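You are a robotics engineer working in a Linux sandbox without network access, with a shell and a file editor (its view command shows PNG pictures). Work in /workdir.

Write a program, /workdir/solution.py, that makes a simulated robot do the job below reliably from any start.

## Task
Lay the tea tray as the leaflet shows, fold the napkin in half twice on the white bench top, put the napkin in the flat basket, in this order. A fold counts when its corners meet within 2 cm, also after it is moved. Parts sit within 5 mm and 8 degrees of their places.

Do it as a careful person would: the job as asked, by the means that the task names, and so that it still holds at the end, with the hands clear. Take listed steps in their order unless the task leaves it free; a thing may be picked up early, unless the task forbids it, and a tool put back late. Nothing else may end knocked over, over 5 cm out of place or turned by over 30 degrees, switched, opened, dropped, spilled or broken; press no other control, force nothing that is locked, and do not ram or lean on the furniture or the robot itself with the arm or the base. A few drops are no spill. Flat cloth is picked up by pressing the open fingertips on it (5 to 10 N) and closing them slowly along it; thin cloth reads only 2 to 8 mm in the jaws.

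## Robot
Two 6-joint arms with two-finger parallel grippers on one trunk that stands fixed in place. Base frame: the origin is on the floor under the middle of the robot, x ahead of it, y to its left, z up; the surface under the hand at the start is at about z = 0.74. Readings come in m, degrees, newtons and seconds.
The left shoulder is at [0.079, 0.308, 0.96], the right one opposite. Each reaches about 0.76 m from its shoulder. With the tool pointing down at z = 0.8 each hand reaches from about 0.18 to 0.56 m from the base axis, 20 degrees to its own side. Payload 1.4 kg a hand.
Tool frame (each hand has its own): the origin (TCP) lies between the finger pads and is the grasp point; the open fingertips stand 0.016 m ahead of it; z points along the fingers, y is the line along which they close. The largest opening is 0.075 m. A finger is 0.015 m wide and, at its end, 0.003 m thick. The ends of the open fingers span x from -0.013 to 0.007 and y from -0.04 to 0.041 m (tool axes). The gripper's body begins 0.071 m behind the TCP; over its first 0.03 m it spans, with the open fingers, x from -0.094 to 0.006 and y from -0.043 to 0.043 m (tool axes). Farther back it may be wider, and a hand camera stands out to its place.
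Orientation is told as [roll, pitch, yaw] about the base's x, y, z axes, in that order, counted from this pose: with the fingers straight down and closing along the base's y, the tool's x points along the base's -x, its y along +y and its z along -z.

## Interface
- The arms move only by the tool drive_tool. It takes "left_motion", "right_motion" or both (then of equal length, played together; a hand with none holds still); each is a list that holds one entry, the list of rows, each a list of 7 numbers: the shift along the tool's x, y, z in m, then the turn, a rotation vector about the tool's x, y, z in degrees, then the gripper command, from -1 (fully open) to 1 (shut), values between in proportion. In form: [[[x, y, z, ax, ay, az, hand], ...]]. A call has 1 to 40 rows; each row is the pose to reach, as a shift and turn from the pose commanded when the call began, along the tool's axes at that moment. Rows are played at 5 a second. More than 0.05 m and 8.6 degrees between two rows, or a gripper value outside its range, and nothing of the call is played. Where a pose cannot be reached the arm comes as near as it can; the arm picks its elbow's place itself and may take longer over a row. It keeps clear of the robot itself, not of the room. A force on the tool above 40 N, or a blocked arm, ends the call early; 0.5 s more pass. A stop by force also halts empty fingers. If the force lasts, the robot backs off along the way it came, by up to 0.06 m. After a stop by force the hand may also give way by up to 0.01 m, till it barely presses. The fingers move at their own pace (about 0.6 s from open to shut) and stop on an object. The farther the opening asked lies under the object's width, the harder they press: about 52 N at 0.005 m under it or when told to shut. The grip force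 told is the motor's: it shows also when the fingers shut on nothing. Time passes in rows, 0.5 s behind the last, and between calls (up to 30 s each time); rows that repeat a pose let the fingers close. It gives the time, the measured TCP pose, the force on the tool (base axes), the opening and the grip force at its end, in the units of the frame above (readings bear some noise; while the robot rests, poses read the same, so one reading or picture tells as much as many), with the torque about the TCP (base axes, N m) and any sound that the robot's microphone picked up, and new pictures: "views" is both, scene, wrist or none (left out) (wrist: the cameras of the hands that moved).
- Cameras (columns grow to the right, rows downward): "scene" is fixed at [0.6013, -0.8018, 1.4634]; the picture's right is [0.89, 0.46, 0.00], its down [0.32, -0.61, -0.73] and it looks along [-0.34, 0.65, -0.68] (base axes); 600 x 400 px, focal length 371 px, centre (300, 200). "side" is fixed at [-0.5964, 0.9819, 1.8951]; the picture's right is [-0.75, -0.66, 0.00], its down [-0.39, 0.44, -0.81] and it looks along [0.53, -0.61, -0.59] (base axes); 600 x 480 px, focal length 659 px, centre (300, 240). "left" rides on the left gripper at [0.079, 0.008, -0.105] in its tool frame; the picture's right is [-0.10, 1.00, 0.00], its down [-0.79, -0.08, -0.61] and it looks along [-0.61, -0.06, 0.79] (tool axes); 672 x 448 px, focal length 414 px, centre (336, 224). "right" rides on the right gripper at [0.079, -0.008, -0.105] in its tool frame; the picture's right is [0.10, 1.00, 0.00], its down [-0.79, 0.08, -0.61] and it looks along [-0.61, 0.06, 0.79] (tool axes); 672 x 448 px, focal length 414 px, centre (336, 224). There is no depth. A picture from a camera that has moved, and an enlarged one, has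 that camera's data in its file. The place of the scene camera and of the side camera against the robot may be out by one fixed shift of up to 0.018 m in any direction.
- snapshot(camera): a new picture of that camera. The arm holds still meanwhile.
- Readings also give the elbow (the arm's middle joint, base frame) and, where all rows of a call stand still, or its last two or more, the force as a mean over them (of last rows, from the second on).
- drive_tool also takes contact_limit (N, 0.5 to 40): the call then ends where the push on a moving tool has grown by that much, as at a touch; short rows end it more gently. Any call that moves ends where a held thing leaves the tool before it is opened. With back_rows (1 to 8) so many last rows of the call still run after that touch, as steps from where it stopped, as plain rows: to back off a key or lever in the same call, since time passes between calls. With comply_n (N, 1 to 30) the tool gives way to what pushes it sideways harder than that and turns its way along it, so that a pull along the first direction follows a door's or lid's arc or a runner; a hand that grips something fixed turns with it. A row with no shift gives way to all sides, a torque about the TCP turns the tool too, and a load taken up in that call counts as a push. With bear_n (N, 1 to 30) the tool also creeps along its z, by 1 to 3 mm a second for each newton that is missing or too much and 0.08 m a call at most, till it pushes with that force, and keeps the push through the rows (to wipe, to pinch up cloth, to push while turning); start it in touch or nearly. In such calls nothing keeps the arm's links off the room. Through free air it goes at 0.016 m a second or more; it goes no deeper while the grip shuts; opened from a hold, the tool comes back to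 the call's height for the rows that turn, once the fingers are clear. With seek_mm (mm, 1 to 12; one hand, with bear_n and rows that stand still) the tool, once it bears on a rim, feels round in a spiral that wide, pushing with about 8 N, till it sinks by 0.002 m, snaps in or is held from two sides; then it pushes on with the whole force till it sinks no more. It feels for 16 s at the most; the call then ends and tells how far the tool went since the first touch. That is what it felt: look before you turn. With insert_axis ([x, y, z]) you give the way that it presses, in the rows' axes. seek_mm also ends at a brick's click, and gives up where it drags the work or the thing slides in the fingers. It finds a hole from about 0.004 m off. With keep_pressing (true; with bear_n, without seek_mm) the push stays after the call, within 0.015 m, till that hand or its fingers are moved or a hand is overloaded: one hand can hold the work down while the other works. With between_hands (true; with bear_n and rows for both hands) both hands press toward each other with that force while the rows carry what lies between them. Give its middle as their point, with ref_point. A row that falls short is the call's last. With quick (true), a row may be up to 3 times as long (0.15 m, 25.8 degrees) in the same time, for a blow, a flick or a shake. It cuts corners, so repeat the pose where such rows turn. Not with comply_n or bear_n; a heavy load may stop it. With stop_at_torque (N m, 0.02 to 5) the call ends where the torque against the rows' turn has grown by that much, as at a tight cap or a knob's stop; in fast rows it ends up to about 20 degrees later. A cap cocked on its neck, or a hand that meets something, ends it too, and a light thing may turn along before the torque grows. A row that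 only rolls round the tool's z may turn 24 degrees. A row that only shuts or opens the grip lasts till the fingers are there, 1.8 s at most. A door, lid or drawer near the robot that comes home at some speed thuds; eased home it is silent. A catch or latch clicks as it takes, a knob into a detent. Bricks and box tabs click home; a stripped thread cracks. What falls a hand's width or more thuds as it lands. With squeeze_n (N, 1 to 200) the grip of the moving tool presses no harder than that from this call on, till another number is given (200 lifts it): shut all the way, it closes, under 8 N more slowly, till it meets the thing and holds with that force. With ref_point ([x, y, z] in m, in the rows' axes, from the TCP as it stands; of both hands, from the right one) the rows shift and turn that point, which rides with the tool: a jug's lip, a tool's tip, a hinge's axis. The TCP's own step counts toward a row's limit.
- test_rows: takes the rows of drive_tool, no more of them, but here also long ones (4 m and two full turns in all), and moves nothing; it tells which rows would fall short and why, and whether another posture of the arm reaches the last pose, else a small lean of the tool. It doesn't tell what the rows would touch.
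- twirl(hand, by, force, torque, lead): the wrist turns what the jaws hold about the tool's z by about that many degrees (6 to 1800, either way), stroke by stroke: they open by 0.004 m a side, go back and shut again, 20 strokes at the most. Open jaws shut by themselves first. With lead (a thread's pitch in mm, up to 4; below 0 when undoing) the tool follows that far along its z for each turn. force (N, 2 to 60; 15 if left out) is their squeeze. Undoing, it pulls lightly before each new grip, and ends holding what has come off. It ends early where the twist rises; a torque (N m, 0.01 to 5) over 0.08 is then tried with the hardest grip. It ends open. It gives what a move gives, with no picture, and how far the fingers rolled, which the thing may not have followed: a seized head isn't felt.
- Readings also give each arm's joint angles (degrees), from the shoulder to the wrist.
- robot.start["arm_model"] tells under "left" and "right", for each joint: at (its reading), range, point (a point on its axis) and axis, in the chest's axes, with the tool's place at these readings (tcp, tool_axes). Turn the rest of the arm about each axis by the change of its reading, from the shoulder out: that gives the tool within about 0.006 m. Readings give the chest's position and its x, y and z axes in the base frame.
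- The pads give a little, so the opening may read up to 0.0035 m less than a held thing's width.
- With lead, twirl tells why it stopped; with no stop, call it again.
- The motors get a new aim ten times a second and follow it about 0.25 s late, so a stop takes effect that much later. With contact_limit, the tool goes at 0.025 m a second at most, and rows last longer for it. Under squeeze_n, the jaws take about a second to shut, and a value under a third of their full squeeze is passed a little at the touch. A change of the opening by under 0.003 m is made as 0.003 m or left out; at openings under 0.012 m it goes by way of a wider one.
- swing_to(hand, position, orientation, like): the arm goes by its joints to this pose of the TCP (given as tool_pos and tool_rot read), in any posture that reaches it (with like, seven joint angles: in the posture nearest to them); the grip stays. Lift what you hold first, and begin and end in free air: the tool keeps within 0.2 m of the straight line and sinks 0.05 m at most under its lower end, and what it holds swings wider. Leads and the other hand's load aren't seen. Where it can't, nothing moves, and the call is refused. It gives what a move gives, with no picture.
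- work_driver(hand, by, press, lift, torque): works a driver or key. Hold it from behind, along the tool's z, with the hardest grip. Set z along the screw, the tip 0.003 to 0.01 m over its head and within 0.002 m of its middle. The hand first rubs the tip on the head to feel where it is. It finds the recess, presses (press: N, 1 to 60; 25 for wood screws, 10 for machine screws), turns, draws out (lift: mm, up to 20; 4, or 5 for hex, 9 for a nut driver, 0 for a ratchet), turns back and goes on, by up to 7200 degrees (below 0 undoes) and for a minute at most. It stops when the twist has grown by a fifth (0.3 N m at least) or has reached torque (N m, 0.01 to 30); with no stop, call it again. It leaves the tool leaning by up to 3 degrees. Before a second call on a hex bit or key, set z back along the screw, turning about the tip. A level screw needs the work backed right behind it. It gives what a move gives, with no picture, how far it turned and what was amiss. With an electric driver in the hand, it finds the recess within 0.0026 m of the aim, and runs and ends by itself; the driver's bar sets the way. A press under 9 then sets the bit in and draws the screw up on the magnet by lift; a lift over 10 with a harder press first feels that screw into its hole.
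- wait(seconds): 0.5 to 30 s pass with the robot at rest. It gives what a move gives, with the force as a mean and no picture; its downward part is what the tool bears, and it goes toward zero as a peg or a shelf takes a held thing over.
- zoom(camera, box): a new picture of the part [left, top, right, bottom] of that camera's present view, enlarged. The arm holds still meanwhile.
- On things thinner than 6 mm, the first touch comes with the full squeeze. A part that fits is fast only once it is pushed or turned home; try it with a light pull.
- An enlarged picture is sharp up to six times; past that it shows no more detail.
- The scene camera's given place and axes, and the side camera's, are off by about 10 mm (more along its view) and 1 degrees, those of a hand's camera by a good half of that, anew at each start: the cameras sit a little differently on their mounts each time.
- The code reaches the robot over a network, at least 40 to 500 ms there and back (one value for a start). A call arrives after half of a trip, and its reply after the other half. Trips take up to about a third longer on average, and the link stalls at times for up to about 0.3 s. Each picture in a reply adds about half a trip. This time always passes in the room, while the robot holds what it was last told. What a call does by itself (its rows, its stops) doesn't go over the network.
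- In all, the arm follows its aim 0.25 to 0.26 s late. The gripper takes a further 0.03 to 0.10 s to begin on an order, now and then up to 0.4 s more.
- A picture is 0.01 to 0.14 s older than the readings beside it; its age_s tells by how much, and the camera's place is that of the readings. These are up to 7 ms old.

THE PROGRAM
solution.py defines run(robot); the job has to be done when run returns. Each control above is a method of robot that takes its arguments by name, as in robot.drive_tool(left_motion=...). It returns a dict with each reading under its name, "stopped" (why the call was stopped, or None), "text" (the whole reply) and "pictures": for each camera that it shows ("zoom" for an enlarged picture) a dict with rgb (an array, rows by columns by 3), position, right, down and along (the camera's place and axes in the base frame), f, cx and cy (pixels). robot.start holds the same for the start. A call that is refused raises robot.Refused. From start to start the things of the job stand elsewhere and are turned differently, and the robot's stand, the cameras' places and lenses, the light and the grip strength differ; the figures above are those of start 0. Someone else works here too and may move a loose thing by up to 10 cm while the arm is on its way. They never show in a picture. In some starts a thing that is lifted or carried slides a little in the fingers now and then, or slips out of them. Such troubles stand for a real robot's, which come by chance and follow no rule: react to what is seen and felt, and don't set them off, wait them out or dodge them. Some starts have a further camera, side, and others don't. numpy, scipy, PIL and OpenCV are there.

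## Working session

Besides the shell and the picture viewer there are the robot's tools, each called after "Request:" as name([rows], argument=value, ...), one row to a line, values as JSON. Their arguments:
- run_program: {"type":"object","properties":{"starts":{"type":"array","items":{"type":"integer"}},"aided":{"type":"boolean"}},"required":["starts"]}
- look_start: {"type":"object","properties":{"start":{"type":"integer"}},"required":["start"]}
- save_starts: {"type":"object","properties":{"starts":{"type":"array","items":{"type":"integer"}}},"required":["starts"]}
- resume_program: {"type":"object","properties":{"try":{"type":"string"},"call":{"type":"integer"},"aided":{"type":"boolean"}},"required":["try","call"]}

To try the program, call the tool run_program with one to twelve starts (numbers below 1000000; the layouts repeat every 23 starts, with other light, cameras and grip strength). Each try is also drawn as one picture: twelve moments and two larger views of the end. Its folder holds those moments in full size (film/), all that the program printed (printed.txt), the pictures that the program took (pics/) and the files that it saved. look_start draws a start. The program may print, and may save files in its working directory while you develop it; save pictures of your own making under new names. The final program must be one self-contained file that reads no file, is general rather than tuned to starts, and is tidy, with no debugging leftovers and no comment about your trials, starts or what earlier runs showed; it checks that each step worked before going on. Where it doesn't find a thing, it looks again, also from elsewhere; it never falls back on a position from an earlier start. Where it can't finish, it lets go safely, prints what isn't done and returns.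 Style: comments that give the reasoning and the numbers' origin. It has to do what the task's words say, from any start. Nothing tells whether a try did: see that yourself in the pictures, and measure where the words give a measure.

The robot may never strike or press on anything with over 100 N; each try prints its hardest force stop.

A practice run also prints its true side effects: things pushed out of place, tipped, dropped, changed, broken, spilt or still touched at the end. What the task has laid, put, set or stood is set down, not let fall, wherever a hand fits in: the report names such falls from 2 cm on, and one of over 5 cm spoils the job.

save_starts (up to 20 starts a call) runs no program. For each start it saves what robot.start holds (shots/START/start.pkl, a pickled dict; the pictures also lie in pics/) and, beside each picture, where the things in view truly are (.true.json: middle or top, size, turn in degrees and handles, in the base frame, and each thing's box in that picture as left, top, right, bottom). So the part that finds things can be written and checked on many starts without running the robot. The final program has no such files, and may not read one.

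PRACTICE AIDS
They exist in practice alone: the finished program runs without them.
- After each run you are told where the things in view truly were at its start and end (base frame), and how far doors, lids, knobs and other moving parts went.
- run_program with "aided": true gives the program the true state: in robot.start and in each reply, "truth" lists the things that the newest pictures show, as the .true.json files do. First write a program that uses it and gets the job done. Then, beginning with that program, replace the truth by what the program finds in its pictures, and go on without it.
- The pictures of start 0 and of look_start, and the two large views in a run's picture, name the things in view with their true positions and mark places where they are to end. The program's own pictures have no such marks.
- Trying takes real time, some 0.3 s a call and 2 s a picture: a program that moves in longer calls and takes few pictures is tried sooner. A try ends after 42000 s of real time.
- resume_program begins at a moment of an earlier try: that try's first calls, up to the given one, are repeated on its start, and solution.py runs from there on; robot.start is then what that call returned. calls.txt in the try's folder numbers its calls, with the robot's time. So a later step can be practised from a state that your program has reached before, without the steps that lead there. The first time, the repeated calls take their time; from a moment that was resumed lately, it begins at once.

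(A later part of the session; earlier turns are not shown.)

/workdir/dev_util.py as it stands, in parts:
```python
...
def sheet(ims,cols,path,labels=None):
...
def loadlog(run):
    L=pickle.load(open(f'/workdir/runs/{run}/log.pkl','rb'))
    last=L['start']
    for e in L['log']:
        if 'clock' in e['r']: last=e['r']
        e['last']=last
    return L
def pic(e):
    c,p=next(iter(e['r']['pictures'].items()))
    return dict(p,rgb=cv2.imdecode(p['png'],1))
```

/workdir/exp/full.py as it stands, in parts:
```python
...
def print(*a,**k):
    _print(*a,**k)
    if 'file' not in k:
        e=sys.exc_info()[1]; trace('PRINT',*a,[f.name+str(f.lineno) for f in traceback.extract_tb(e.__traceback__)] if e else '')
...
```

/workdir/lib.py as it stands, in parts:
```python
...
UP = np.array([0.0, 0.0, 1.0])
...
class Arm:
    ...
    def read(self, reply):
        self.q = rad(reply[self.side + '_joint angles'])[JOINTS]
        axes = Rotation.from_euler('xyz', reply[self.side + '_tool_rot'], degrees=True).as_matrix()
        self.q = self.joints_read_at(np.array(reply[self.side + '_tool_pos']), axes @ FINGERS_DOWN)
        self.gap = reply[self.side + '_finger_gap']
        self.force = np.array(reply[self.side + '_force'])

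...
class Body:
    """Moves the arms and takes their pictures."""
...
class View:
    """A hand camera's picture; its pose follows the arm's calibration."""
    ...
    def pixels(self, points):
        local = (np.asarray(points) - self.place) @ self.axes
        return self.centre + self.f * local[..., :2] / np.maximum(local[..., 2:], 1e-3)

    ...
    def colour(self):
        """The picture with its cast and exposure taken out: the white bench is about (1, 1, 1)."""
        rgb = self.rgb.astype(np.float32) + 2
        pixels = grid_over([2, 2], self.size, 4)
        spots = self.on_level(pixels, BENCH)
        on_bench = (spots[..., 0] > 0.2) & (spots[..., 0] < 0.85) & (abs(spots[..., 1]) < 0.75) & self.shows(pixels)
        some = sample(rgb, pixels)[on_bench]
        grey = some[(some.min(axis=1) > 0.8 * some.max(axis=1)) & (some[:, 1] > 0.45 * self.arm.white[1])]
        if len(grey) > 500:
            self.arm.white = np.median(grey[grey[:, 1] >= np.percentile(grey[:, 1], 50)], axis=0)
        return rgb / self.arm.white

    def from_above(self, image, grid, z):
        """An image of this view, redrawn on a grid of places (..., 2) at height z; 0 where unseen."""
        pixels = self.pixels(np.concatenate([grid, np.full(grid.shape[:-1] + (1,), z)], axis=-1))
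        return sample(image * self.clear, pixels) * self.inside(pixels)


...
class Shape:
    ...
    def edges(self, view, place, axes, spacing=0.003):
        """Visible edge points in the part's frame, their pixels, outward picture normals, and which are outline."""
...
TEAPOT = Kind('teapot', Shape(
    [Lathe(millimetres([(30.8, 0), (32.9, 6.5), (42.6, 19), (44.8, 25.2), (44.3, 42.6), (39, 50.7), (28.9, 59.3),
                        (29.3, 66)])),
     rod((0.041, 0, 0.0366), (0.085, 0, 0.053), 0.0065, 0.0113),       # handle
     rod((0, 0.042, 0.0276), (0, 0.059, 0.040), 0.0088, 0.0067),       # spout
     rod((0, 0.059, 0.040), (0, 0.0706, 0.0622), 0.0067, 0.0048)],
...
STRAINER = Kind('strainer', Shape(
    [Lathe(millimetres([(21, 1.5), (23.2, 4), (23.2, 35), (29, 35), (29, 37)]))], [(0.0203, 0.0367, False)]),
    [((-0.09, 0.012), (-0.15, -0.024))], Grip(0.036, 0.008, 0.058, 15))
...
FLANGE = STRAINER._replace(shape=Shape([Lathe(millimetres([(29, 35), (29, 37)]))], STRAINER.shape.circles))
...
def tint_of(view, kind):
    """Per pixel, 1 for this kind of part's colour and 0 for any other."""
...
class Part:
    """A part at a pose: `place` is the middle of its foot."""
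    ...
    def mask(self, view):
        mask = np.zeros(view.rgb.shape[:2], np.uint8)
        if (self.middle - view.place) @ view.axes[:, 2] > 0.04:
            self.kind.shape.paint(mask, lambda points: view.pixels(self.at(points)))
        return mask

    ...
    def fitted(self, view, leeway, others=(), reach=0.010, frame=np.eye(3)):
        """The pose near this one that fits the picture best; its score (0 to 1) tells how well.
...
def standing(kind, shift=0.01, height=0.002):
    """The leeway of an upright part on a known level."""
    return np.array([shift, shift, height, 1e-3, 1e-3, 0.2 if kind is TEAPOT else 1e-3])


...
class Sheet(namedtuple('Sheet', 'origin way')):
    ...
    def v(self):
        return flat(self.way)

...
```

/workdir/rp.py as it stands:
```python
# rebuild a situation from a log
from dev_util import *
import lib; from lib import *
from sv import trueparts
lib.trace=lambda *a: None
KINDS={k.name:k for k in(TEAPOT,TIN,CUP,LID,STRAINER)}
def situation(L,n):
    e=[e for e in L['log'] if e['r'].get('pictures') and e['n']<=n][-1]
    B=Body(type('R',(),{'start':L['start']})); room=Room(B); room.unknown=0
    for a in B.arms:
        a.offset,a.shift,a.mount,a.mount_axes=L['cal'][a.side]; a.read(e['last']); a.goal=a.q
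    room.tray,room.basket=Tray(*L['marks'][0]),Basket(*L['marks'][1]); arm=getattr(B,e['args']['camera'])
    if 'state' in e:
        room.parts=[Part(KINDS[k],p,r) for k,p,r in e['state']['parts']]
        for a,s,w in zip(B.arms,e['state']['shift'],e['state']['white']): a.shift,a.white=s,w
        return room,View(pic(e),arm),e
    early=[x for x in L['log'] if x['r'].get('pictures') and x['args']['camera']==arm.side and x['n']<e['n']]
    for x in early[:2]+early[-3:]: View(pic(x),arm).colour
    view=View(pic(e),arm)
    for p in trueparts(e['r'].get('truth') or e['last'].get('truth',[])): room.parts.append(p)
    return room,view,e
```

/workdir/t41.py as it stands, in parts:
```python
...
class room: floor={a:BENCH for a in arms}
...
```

```bash
cd /workdir && cat src/40_shapes.py src/45_parts.py
```

```text
# ---------------------------------------------------------------- the parts' shapes

class Lathe:
    """A solid of revolution: (radius, height) corners from the bottom up, about an axis in the part's frame."""

    def __init__(self, corners, origin=(0, 0, 0), axis=UP):
        corners = np.array(corners, float)
        self.corners = np.vstack([[0, corners[0, 1]], corners, [0, corners[-1, 1]]])
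        self.normals = unit(np.diff(self.corners, axis=0))[:, ::-1] * [1, -1]
        self.origin, axis = np.array(origin, float), unit(np.array(axis, float))
        sideways = unit(cross(np.array([0.6, 0.8, 0.0]), axis))
        self.axes = np.array([sideways, cross(axis, sideways), axis]).T

    def at(self, radius, height, angles):
        ring = np.stack(np.broadcast_arrays(radius * np.cos(angles), radius * np.sin(angles), height), axis=-1)
        return ring @ self.axes.T

    def contour(self, eye, spacing):
        """Points where the surface turns away from the eye, with the edge's direction and the outward normal."""
        eye = self.axes.T @ (eye - self.origin)
        distance, toward = np.hypot(eye[0], eye[1]) + 1e-9, heading(eye)
        found = []
        for i, (out, up) in enumerate(self.normals):
            (r0, z0), (r1, z1) = self.corners[i:i + 2]
            cosine = (out * r0 - up * (eye[2] - z0)) / (out * distance + 1e-12)
            if abs(cosine) < 1:
                count = max(1, int(round(np.hypot(r1 - r0, z1 - z0) / spacing)))
                t = np.tile((np.arange(count) + 0.5) / count, 2)
                angles = toward + np.repeat([1, -1], count) * np.arccos(cosine)
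                found.append((self.at(r0 + t * (r1 - r0), z0 + t * (z1 - z0), angles),
                              self.at(r1 - r0, z1 - z0, angles), self.at(out, up, angles)))
            if i:
                angles = np.linspace(0, 2 * np.pi, max(8, int(2 * np.pi * r0 / spacing)), endpoint=False)
                pair = self.normals[i - 1:i + 1]
                facing = pair[:, :1] * (distance * np.cos(angles - toward) - r0) + pair[:, 1:] * (eye[2] - z0)
                angles = angles[facing[0] * facing[1] < 0]
                found.append((self.at(r0, z0, angles), self.at(1, 0, angles + np.pi / 2),
                              self.at(*pair.sum(axis=0), angles)))
        points, ways, normals = map(np.vstack, zip(*found))
        return points + self.origin, unit(ways), normals

    def skin(self, spacing=0.005):
        """Points spread evenly over the surface."""
        along = np.r_[0, np.cumsum(np.linalg.norm(np.diff(self.corners, axis=0), axis=1))]
        marks = np.union1d(np.arange(0, along[-1], spacing), along)
        return self.origin + np.vstack([
            self.at(radius, height, np.linspace(0, 2 * np.pi, int(2 * np.pi * radius / spacing) + 1, endpoint=False))
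            for radius, height in zip(*(np.interp(marks, along, column) for column in self.corners.T))])

    def hoops(self, count=40):
        angles = np.linspace(0, 2 * np.pi, count, endpoint=False)
        return self.origin + self.at(self.corners[1:-1, :1], self.corners[1:-1, 1:], angles)


class Shape:
    """A part: its solids, and circles that show as edges inside its outline (radius, height, near half only)."""

    def __init__(self, solids, circles=()):
        self.solids, self.circles = solids, circles
        self.radius, self.height = solids[0].corners.max(axis=0)
        self.skin = np.vstack([solid.skin() for solid in solids])

    def paint(self, mask, pixels_of, value=1):
        for solid in self.solids:
            hoops = np.round(16 * (pixels_of(solid.hoops()) - 0.5)).clip(-1e6, 1e6).astype(np.int32)
            for lower, upper in zip(hoops, hoops[1:]):
                cv2.fillConvexPoly(mask, cv2.convexHull(np.vstack([lower, upper])), value, shift=4)

    def edges(self, view, place, axes, spacing=0.003):
        """Visible edge points in the part's frame, their pixels, outward picture normals, and which are outline."""
        def pixels_of(points):
            return view.pixels(place + points @ axes.T)
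        eye = axes.T @ (view.place - place)
        found = [solid.contour(eye, spacing) for solid in self.solids]
        outer = sum(len(points) for points, _, _ in found)
        for radius, height, near_half in self.circles:
            angles = np.linspace(-1, 1, int(2 * np.pi * radius / spacing), endpoint=False) * np.pi
            angles = heading(eye) + (angles[abs(angles) < 1.15] if near_half else angles)
            out = np.c_[np.cos(angles), np.sin(angles), 0 * angles]
            found.append((out * radius + height * UP, cross(UP, out), out))
        points, ways, outward = map(np.vstack, zip(*found))
        pixels, normals = view.edge(place + points @ axes.T, ways @ axes.T, outward @ axes.T)
        # An outline point counts only where no other bit of the part covers it.
        low = pixels.min(axis=0) - 4
        zoom = 300 / (pixels.max(axis=0) + 4 - low).max()
        mask = np.zeros((300, 300), np.uint8)
        self.paint(mask, lambda p: (pixels_of(p) - low) * zoom)
        beyond = ((pixels - low) * zoom + 2.5 * normals).astype(int).clip(0, 299)
        outline = np.arange(len(points)) < outer
        keep = ~outline | (mask[beyond[:, 1], beyond[:, 0]] == 0)
        return points[keep], pixels[keep], normals[keep], outline[keep]


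def rod(start, end, start_radius, end_radius):
    way = np.subtract(end, start)
    return Lathe([(start_radius, 0), (end_radius, np.linalg.norm(way))], start, way)


def millimetres(values):
    return np.array(values, float) / 1000


# How a part is held: the height on its axis that comes between the pads, how far ahead
# of the TCP that lies, the part's width there, and the squeeze in newtons.
Grip = namedtuple('Grip', 'height ahead width squeeze')
# Tint: the windows of red over green and of green over blue, as shares of the brightest
# channel, in which the part's colours lie once the bench is made white.
Kind = namedtuple('Kind', 'name shape tints grip')
CLAY = [((0.26, 0.75), (0.04, 0.19))]

# Profiles (radius, height) in mm, measured on the parts' outlines in enlarged pictures.
TEAPOT = Kind('teapot', Shape(
    [Lathe(millimetres([(30.8, 0), (32.9, 6.5), (42.6, 19), (44.8, 25.2), (44.3, 42.6), (39, 50.7), (28.9, 59.3),
                        (29.3, 66)])),
     rod((0.041, 0, 0.0366), (0.085, 0, 0.053), 0.0065, 0.0113),       # handle
     rod((0, 0.042, 0.0276), (0, 0.059, 0.040), 0.0088, 0.0067),       # spout
     rod((0, 0.059, 0.040), (0, 0.0706, 0.0622), 0.0067, 0.0048)],
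    [(0.0265, 0.0657, False)]), CLAY, Grip(0.063, 0.0125, 0.058, 35))
STRAINER = Kind('strainer', Shape(
    [Lathe(millimetres([(21, 1.5), (23.2, 4), (23.2, 35), (29, 35), (29, 37)]))], [(0.0203, 0.0367, False)]),
    [((-0.09, 0.012), (-0.15, -0.024))], Grip(0.036, 0.008, 0.058, 15))
# All that shows of the strainer once it hangs in the teapot.
FLANGE = STRAINER._replace(shape=Shape([Lathe(millimetres([(29, 35), (29, 37)]))], STRAINER.shape.circles))
LID = Kind('lid', Shape(
    [Lathe(millimetres([(19.5, 0), (19.5, 5.3), (28.7, 5.5), (29, 8.7), (18, 12.3), (5.7, 14.6), (7.8, 24), (6, 26.4)]))]),
    CLAY, Grip(0.024, 0.009, 0.015, 20))
TIN = Kind('tin', Shape(
    [Lathe(millimetres([(21.8, 0), (21.8, 53), (22.5, 53), (22.5, 67.2), (20.7, 69)]))], [(0.0226, 0.0532, True)]),
    [((0.28, 0.6), (0.16, 0.32)), ((-0.35, -0.05), (-0.6, -0.16))], Grip(0.056, 0.004, 0.045, 15))
LABEL_HEADING, LABEL_HALF = rad(-90), rad(53)  # on the tin's wall, from 18 to 41 mm up
CUP = Kind('cup', Shape(
    [Lathe(millimetres([(19.5, 0), (21.5, 7.9), (26.6, 18.6), (28.4, 54.5), (26.5, 56.5)]))], [(0.026, 0.0563, False)]),
    [((-0.3, -0.055), (0.02, 0.22))], Grip(0.047, 0.0, 0.055, 15))


def tint_of(view, kind):
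    """Per pixel, 1 for this kind of part's colour and 0 for any other."""
    if kind.name not in view.tints:
        colour = cv2.GaussianBlur(view.colour, (0, 0), 0.8)
        shares = -np.diff(colour, axis=2) / colour.max(axis=2, keepdims=True)
        view.tints[kind.name] = np.max([
            np.prod([ramp(np.minimum(shares[..., i] - low, high - shares[..., i]), -0.012, 0.012)
                     for i, (low, high) in enumerate(windows)], axis=0) for windows in kind.tints], axis=0)
    return view.tints[kind.name]


class Part:
    """A part at a pose: `place` is the middle of its foot."""

    def __init__(self, kind, place, axes=np.eye(3)):
        self.kind, self.place, self.axes = kind, np.array(place, float), axes
        self.score = 0.0

    @property
    def yaw(self):
        return heading(self.axes[:, 0])

    @property
    def middle(self):
        return self.at(self.kind.shape.height / 2 * UP)

    def at(self, points):
        return self.place + points @ self.axes.T

    def become(self, other):
        self.place, self.axes, self.score = other.place, other.axes, other.score

    def overlaps(self, other):
        return apart(self.middle, other.middle) < 0.85 * (self.kind.shape.radius + other.kind.shape.radius)

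    def changed(self, change, frame):
        """The part shifted along the axes of `frame`, and turned about them round its middle."""
        axes = turn(frame @ change[3:]) @ self.axes
        return Part(self.kind, self.middle + frame @ change[:3] - axes[:, 2] * self.kind.shape.height / 2, axes)

    def mask(self, view):
        mask = np.zeros(view.rgb.shape[:2], np.uint8)
        if (self.middle - view.place) @ view.axes[:, 2] > 0.04:
            self.kind.shape.paint(mask, lambda points: view.pixels(self.at(points)))
        return mask

    def trace(self, view, reach, free):
        """Seek the part's edges within `reach` metres of where they should be, wherever `free` is 1."""
        points, pixels, normals, outline = self.kind.shape.edges(view, self.place, self.axes)
        scale = view.f / np.linalg.norm(self.middle - view.place)
        steps, places = across(pixels, normals, max(reach * scale, 1.5) + 1.5)
        sideways = normals[:, None, ::-1] * [1, -1]
        colour = sum(sample(view.colour, places + k * sideways) for k in (-1, 0, 1)) / 3
        contrast = (np.linalg.norm(colour[:, 3:] - colour[:, :-3], axis=2)
                    / (0.3 + (colour[:, 3:] + colour[:, :-3]).mean(axis=2)))
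        if self.kind.name == 'strainer':
            # Its steel is as bright as the bench, and dotted with holes below the flange, but a little bluer.
            blue = cv2.GaussianBlur(colour @ np.float32([-0.5, -0.5, 1]), (9, 1), 1.5)
            contrast = (0.1 * np.log1p(np.maximum(blue[:, :-3] - blue[:, 3:], 0) / 0.01)
                        + 0.5 * contrast * (points[:, 2:] > 0.0345))
        # A shadow's edge is as sharp as the part's, but the part's colour does not end there.
        inner, outer = (sample(tint_of(view, self.kind), places + k * normals[:, None])[:, 2:-1] for k in (-3, 2.5))
        weight = np.where(outline[:, None], 0.15 + np.clip(inner - outer, 0, 1), 0.6)
        offsets = steps[:-3] + 0.75
        at, strength = peak_of(contrast * weight * np.exp(-0.5 * (offsets / offsets[-1]) ** 2))
        seen = (view.inside(places) & (sample(free, places) > 0.99)).all(axis=1)
        return points, pixels + normals * (offsets[0] + 0.5 * at)[:, None], normals, seen, strength > 0.025, scale

    def unhidden(self, view, others):
        """1 where the picture may show this part: not behind another, nor beside one of the same colour."""
        free = view.clear.copy()
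        for other in others:
            nearer = np.linalg.norm(other.middle - view.place) < np.linalg.norm(self.middle - view.place)
            if nearer or self.kind is LID and other.kind is TEAPOT and apart(self.place, other.place) > 0.01:
                free[cv2.dilate(other.mask(view), np.ones((3, 3))) > 0] = 0
        return free

    def fitted(self, view, leeway, others=(), reach=0.010, frame=np.eye(3)):
        """The pose near this one that fits the picture best; its score (0 to 1) tells how well.

        `leeway` gives how far off its three shifts and three turns in `frame` may be; `others` may hide it.
        """
        free = self.unhidden(view, others)
        change, part = np.zeros(6), self
        for share in (1, 0.6, 0.35, 0.2, 0.15):
            points, found, normals, seen, sharp, scale = part.trace(view, share * reach, free)
            if (seen & sharp).sum() < 15:
                return Part(self.kind, self.place, self.axes)
            blur = 0.5 + 0.2 * share * reach * scale

            def misses(x):
                return ((view.pixels(self.changed(x, frame).at(points)) - found) * normals).sum(axis=1)[seen & sharp]
            change = least_squares(lambda x: np.r_[misses(x) / blur, 1.5 * x / leeway], change, x_scale=leeway,
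                                   loss=partial(lenient, count=(seen & sharp).sum()), ftol=1e-3).x
            part = self.changed(change, frame)
        inside = (part.mask(view) > 0) & (free > 0)
        fill = tint_of(view, self.kind)[inside].mean() if inside.any() else 0.0
        near = 0.7 + (0.001 if self.kind.name == 'strainer' else 0.0005) * scale
        hits = (abs(misses(change)) < near).sum() / max(seen.sum(), 0.5 * len(seen))
        part.score = float(hits * min(1.0, fill / 0.55))
        return part


def lenient(squares, count):
    """Cauchy's loss for the first `count` misfits, so that stray edges do not count; plain squares for the rest."""
    edge = np.arange(len(squares)) < count
    slope = np.where(edge, 1 / (1 + squares), 1.0)
    return np.array([np.where(edge, np.log1p(squares), squares), slope, -(edge * slope) ** 2])


def standing(kind, shift=0.01, height=0.002):
    """The leeway of an upright part on a known level."""
    return np.array([shift, shift, height, 1e-3, 1e-3, 0.2 if kind is TEAPOT else 1e-3])


def handle_heading(view, place):
    """The teapot's yaw at which its handle and spout cover the most clay colour."""
    tint, body = tint_of(view, TEAPOT), np.zeros(view.rgb.shape[:2], np.uint8)
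    Shape(TEAPOT.shape.solids[:1]).paint(body, lambda points: view.pixels(place + points))
    worth = (tint - 0.4) * view.clear * (cv2.dilate(body, np.ones((5, 5))) == 0)
    return max(rad(np.arange(0, 360, 8)), key=lambda yaw: worth[Part(TEAPOT, place, about_z(yaw)).mask(view) > 0].sum())


def read_label(tin, view, others, guess):
    """Turn the tin about its axis to where an edge of its label is seen, and give True.

    With no edge in view it gives False, and if it may `guess`, turns the tin to suit what it does see.
    """
    angles = rad(np.arange(360))
    outward = np.c_[np.cos(angles), np.sin(angles), 0 * angles]
    heights = millimetres([10, 12, 14, 21, 24, 27, 30, 33, 36, 38, 45, 47, 49])
    pixels = view.pixels(tin.at(0.0218 * outward[:, None] + heights[:, None] * UP))
    seen = (view.inside(pixels) & (sample(tin.unhidden(view, others), pixels) > 0.99)).all(axis=1)
    seen &= outward @ tin.axes.T @ unit((view.place - tin.middle) * [1, 1, 0]) > 0.45
    # The paint mirrors the room, so paper is told by having more red than the paint above and below it.
    red = sample(view.colour[..., 0], pixels) + 0.03
    paint = (np.median(red[:, :3], axis=1) + np.median(red[:, -3:], axis=1)) / 2
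    paper = ramp(np.percentile(red[:, 3:-3], 70, axis=1) / paint, 1.25, 1.5)
    label = abs(wrapped(angles - LABEL_HEADING - angles[:, None])) < LABEL_HALF
    misfit = abs(label - paper)[:, seen].sum(axis=1)
    fitting = angles[misfit < misfit.min() + 2]
    exact = len(fitting) < 9 and misfit.min() < 8 and min(paper[seen].sum(), (1 - paper[seen]).sum()) > 12
    if exact or guess and misfit[0] > misfit.min() + 15:
        tin.axes = tin.axes @ about_z(np.angle(np.exp(1j * fitting).sum()))
    return exact


def search_parts(kind, view, low, high, level=BENCH, others=()):
    """Upright parts of a kind that stand on a level between two corners, best first.

    A part stands where its colour is seen through every one of its cross-sections.
    """
    grid, profile = grid_over(low, high, SEARCH_STEP), kind.shape.solids[0].corners[1:-1]
    heights = kind.shape.height * np.array([0.28, 0.33] if kind is LID else [0.2, 0.55, 0.95])
    cover = 0
    for height in heights:
        radius = np.interp(height, profile[:, 1], profile[:, 0])
        disc = np.linalg.norm(grid_over([-0.048] * 2, [0.049] * 2, SEARCH_STEP), axis=-1) < radius
        cover = cover + cv2.filter2D(view.from_above(tint_of(view, kind), grid, level + height), -1,
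                                     (disc / disc.sum() / len(heights)).astype(np.float32), borderType=0)
    found = []
    for _ in range(5):
        at = np.unravel_index(cover.argmax(), cover.shape)
        if cover[at] < 0.3:
            break
        cover[np.linalg.norm(grid - grid[at], axis=-1) < 1.5 * kind.shape.radius] = 0
        part = Part(kind, at_height(grid[at], level))
        if not any(part.overlaps(other) for other in others):
            part.axes = about_z(handle_heading(view, part.place) if kind is TEAPOT else 0)
            found.append(part.fitted(view, standing(kind), others))
    return sorted(found, key=lambda part: -part.score)


def agreed_parts(kind, views, low, high, level, others):
    """Parts of a kind that several views show at one place, best first; the score is the mean of the best two."""
    seen = [part for view in views for part in search_parts(kind, view, low, high, level, others) if part.score > 0.3]
    found = []
    while seen:
        groups = [sorted((other for other in seen if apart(other.place, part.place) < 0.012),
                         key=lambda other: -other.score) for part in seen]
        group = max(groups, key=lambda group: sum(part.score for part in group[:2]))
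        best = Part(kind, at_height(np.median([part.place for part in group[:3]], axis=0), level), group[0].axes)
        best.score = sum(part.score for part in group[:2]) / 2
        found.append(best)
        seen = [part for part in seen if not part.overlaps(best)]
    return found
```

```bash
cd /workdir && sed -n '25,60p' runs/042_start213/trace.txt | cut -c1-150; cat > t93.py <<'E'
from rp import *
import sys
ims=[];labs=[]
for run,n in [a.split(':') for a in sys.argv[1:]]:
    L=loadlog(run); room,view,e=situation(L,int(n))
    st=room.parts[6]; tp=room.parts[0]
    host=tp.fitted(view, standing(TEAPOT, 0.005, 0.0015), [st], reach=0.005)
    goal=host.place+0.031*UP
    seen=Part(FLANGE,goal).fitted(view,np.array([.005,.005,.001,.04,.04,1e-3]),[],reach=.005)
    inside=(seen.mask(view)>0)&(view.clear>0)
    print(run,n,'host',round(host.score,2),'flange',round(seen.score,2),((seen.place-goal)*1e3).round(1),'fill',tint_of(view,FLANGE)[inside].mean().round(2),view.arm.white)
    im=view.rgb.copy(); pts,px,nr,ol=FLANGE.shape.edges(view,seen.place,seen.axes)
    c=view.pixels(seen.middle).astype(int); x0,y0=max(c[0]-110,0),max(c[1]-110,0)
    im=cv2.resize(im[y0:y0+220,x0:x0+220],None,fx=2,fy=2); t=cv2.resize((tint_of(view,FLANGE)*255).astype(np.uint8)[y0:y0+220,x0:x0+220],None,fx=2,fy=2)
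    for p in px: cv2.circle(im,tuple(((p-[x0,y0])*2).astype(int)),1,(0,255,0),-1)
    ims+=[im,t]; labs+=[run[-3:]+':'+n,'']
sheet(ims,4,'v/a.png',labs)
E
grep -H "CHECK strainer" runs/042_*/trace.txt | cut -c1-80
```

```text
99 load 0.98 [0.7,-0.1,0.3] [0.3,0.1,-0.]
103 before [1.4,0.8,9.6]
107 down [0.3,0.4,2.3] [-0.5,-0.9,1.8]
109 HOP strainer left True 0.7 [0.287,0.428,0.78] [(-30, 0), (0, 0)]
112 look strainer 0.88 [-7.2,-12.1,2.3]
115 look strainer 0.97 [0.,-0.1,-0.9]
120 grip strainer 0.0576 [-1.5,1.5,-1.1]
122 load 1.0 [0.5,-1.5,1.] [-0.8,-0.2,-0.]
124 load 0.42 [0.4,-0.5,-0.1] [-0.,-0.4,-0.]
124 host 0.96 [1.1,0.4,-0.2]
129 load 0.37 [0.,-0.6,-0.1] [-0.2,-0.4,-0.]
129 host 0.97 [1.3,0.8,-0.]
133 before [0.6,-1.4,39.1]
137 down [0.3,0.,10.7] [-0.1,-0.7,1.4]
140 host 0.91 [1.9,-1.7,1.]
140 CHECK strainer 0.24
140 PRINT Trying again: the strainer is not in its place. ['bring1821', 'sits_right1737']
146 LANDMARK Tray [1.1,1.7,1.] 0.2
148 look strainer 0.2 [2.7,-9.3,0.5]
195 PRINT Trying again: the strainer is not to be seen. ['bring1816', 'find_again1586']
202 LANDMARK Tray [1.1,1.4,0.9] -0.1
204 look strainer 0.41 [1.7,0.5,1.1]
251 PRINT Trying again: the strainer is not to be seen. ['bring1816', 'find_again1586']
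258 LANDMARK Tray [1.6,1.1,0.6] -0.1
260 look strainer 0.38 [1.7,0.3,1.3]
307 PRINT Trying again: the strainer is not to be seen. ['bring1816', 'find_again1586']
314 LANDMARK Tray [1.1,1.2,0.5] -0.1
316 look strainer 0.42 [2.,0.1,0.5]
363 PRINT Trying again: the strainer is not to be seen. ['bring1816', 'find_again1586']
370 LANDMARK Tray [1.3,1.1,0.7] -0.1
372 look strainer 0.21 [5.4,-8.2,0.5]
419 PRINT Trying again: the strainer is not to be seen. ['bring1816', 'find_again1586']
419 PRINT Giving up: the strainer could not be put in its place. ['run2637', 'g2745', 'lay_tray1850', 'bring1842']
419 PRINT Not done: laying the tea tray, folding the napkin twice, putting the napkin in the basket. 
424 basket [170,-134,0] [-132,-166,0] [-170,134,1] [132,166,0] at [-57,297,1] MAX 432 74.7 75.0 
424 ===== end clock 822 real 2899
runs/042_start207/trace.txt:139 CHECK strainer 0.99 [-2.4,0.1,-0.9] 0.7 0.0
runs/042_start208/trace.txt:167 CHECK strainer 1.0 [2.2,-0.2,-0.3] 0.4 0.0
runs/042_start209/trace.txt:137 CHECK strainer 1.0 [-0.9,-0.7,-0.4] 1.1 0.0
runs/042_start210/trace.txt:162 CHECK strainer 0.99 [-1.,0.2,-0.6] 0.4 0.0
runs/042_start211/trace.txt:140 CHECK strainer 1.0 [3.1,-1.1,-0.1] 1.1 0.0
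runs/042_start212/trace.txt:137 CHECK strainer 1.0 [-1.2,-0.4,-0.6] 0.1 0.0
runs/042_start213/trace.txt:140 CHECK strainer 0.24
runs/042_start225/trace.txt:193 CHECK strainer 1.0 [-1.2,0.7,-0.5] 0.2 0.0
runs/042_start228/trace.txt:137 CHECK strainer 0.99 [0.2,-0.1,-0.7] 0.3 0.0
```

```bash
cd /workdir && python3 t93.py 042_start213:140 042_start213:204 042_start213:148 042_start207:139
```

```text
042_start213 140 host 0.91 flange 0.24 [ 1.2  0.2 -0.1] fill 0.14 [256.75 256.75 256.5 ]
042_start213 204 host 0.96 flange 0.42 [1.4 0.2 0.2] fill 0.23 [256.25 256.25 255.75]
042_start213 148 host 0.96 flange 0.43 [1.3 0.2 0.3] fill 0.24 [256.25 256.25 255.75]
042_start207 139 host 0.93 flange 0.99 [-2.3  0.1 -0.9] fill 0.92 [150.25 150.25 145.75]
```

View /workdir/v/a.png

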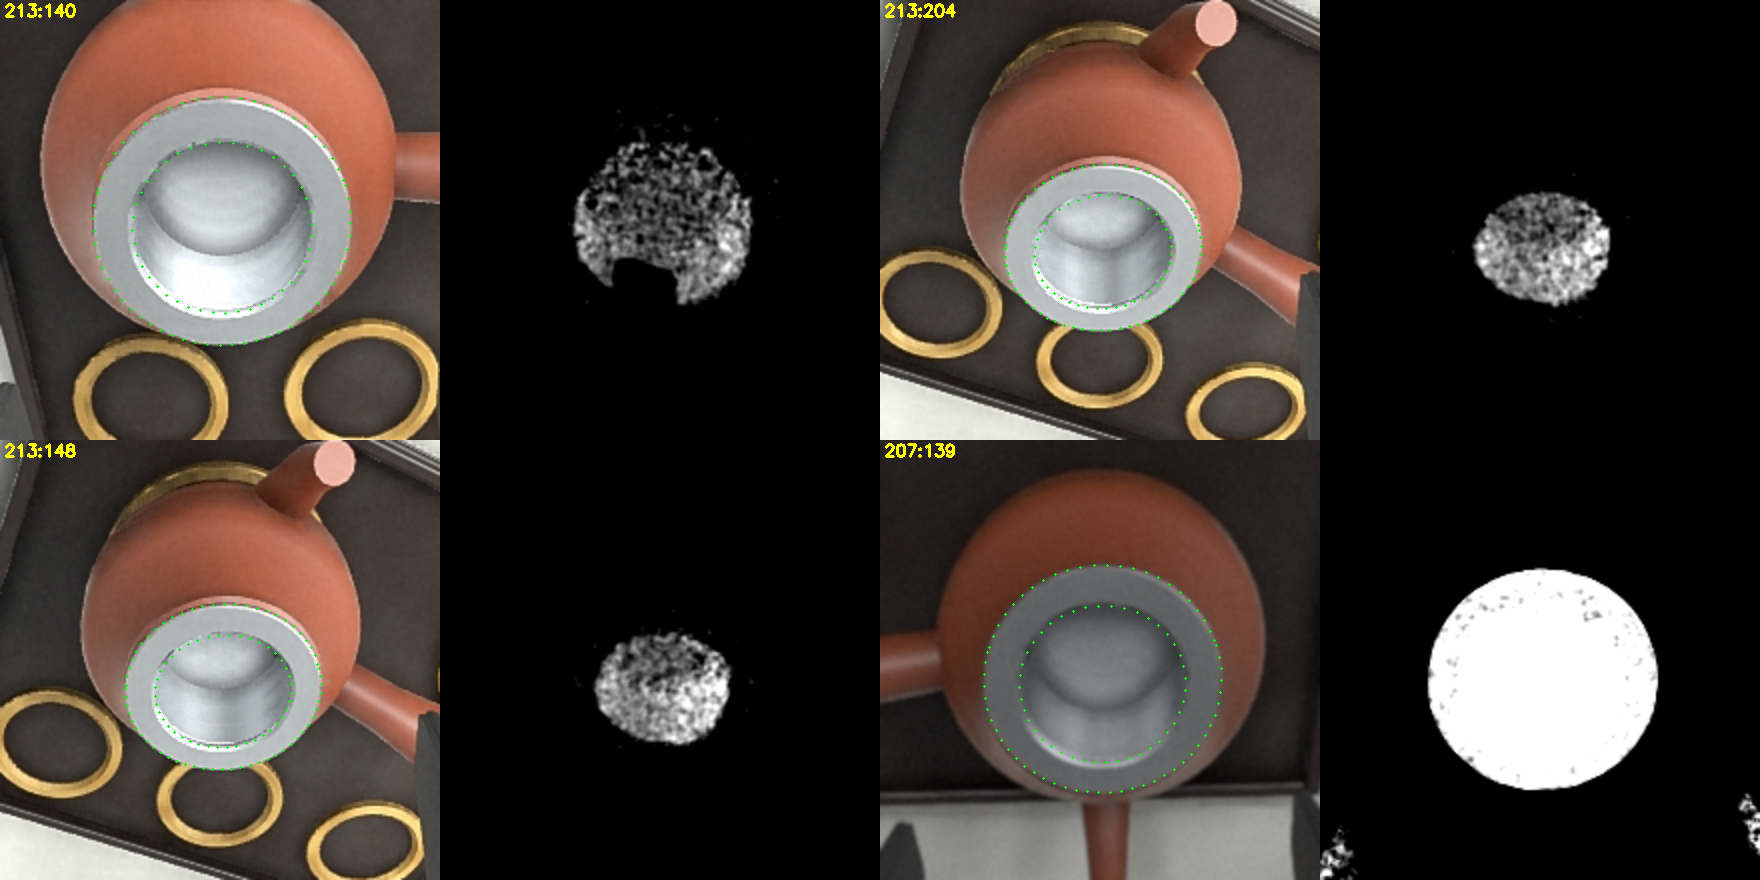

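```bash
cd /workdir && python3 - <<'E'
p='src/30_view.py'; s=open(p).read()
old=s[s.index("        if len(grey) > 500:"):s.index("    def from_above")]
new='''        if len(grey) > 500:
            # Where the bench is overexposed it tells nothing of the cast, which then stays as it was.
            bench = grey[grey[:, 1] >= np.percentile(grey[:, 1], 50)]
            unclipped = bench[bench.max(axis=1) < 252]
            cast = np.median(unclipped, axis=0) if len(unclipped) > 200 else self.arm.white
            self.arm.white = cast * np.median(bench[:, 1]) / cast[1]
        return np.minimum(rgb / self.arm.white, 257 / self.arm.white.max())

'''
s=s.replace(old,new); open(p,'w').write(s)
E
cat src/*.py > lib.py; cat > t94.py <<'E'
# replay white balance through a log
from rp import *
import sys
for run in sys.argv[1:]:
    L=loadlog(run); B=Body(type('R',(),{'start':L['start']}))
    for a in B.arms: a.offset,a.shift,a.mount,a.mount_axes=L['cal'][a.side]
    out=[]
    for e in L['log']:
        if not e['r'].get('pictures') or e['n']>210: continue
        arm=getattr(B,e['args']['camera']); arm.read(e['last']); v=View(pic(e),arm); v.colour
        if arm.side=='left': out.append('%d:%.0f(%.3f,%.3f)'%(e['n'],arm.white[1],arm.white[0]/arm.white[1],arm.white[2]/arm.white[1]))
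        if run.endswith('213') and e['n'] in(140,148,204,124,129):
            room,_,_=situation(L,e['n']); st=room.parts[6]; tp=room.parts[0]
            seen=(Part(FLANGE,tp.place+.031*UP) if e['n']>130 else Part(STRAINER,[0,0,0])).fitted(v,np.array([.005,.005,.001,.04,.04,1e-3]),[],reach=.005)
            print(e['n'],round(seen.score,2))
    print(run,*out)
E
python3 t94.py 042_start213 042_start209
```

```text
124 0.0
129 0.0
140 1.0
148 0.99
204 0.99
042_start213 5:241(1.003,0.949) 7:256(0.995,0.955) 9:247(0.999,0.957) 11:256(0.999,0.957) 13:256(0.999,0.957) 15:257(0.999,0.957) 17:237(0.997,0.957) 19:256(0.997,0.957) 21:247(0.995,0.958) 23:256(0.998,0.958) 25:236(0.997,0.956) 57:256(0.997,0.956) 59:255(0.998,0.955) 63:248(0.997,0.952) 70:238(1.002,0.955) 72:256(1.002,0.955) 76:256(1.002,0.955) 87:257(1.002,0.955) 112:234(1.000,0.953) 115:203(1.004,0.953) 122:191(1.008,0.948) 124:256(0.996,0.956) 129:256(0.996,0.956) 140:257(0.996,0.956) 146:257(0.996,0.956) 148:256(0.996,0.956) 150:237(0.995,0.958) 152:255(0.996,0.956) 154:255(0.999,0.953) 156:256(0.995,0.954) 158:254(0.997,0.956) 160:256(0.997,0.956) 172:256(0.996,0.953) 174:256(0.995,0.959) 176:256(0.995,0.951) 178:256(0.997,0.954) 180:240(0.995,0.958) 182:256(0.997,0.954) 202:257(0.997,0.954) 204:256(0.997,0.954) 206:256(0.996,0.955) 208:256(0.996,0.953) 210:254(0.999,0.953)
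042_start209 5:210(1.014,0.970) 7:223(1.016,0.966) 9:185(1.019,0.961) 11:185(1.015,0.959) 13:216(1.014,0.970) 15:216(1.015,0.971) 17:192(1.016,0.964) 19:201(1.014,0.969) 21:196(1.015,0.966) 23:216(1.014,0.964) 25:180(1.018,0.967) 57:231(1.014,0.970) 59:206(1.017,0.962) 61:202(1.016,0.963) 68:190(1.017,0.960) 70:189(1.020,0.965) 75:172(1.019,0.965) 86:185(1.016,0.964) 114:173(1.020,0.961) 118:164(1.020,0.960) 122:161(1.025,0.960) 124:213(1.014,0.971) 126:206(1.013,0.970) 137:222(1.014,0.970) 164:169(1.022,0.957) 168:158(1.019,0.959) 175:161(1.020,0.960) 177:221(1.014,0.969) 182:218(1.014,0.969) 191:228(1.013,0.969) 193:194(1.010,0.965) 196:187(1.015,0.965) 202:199(1.015,0.965) 204:222(1.015,0.963)
```

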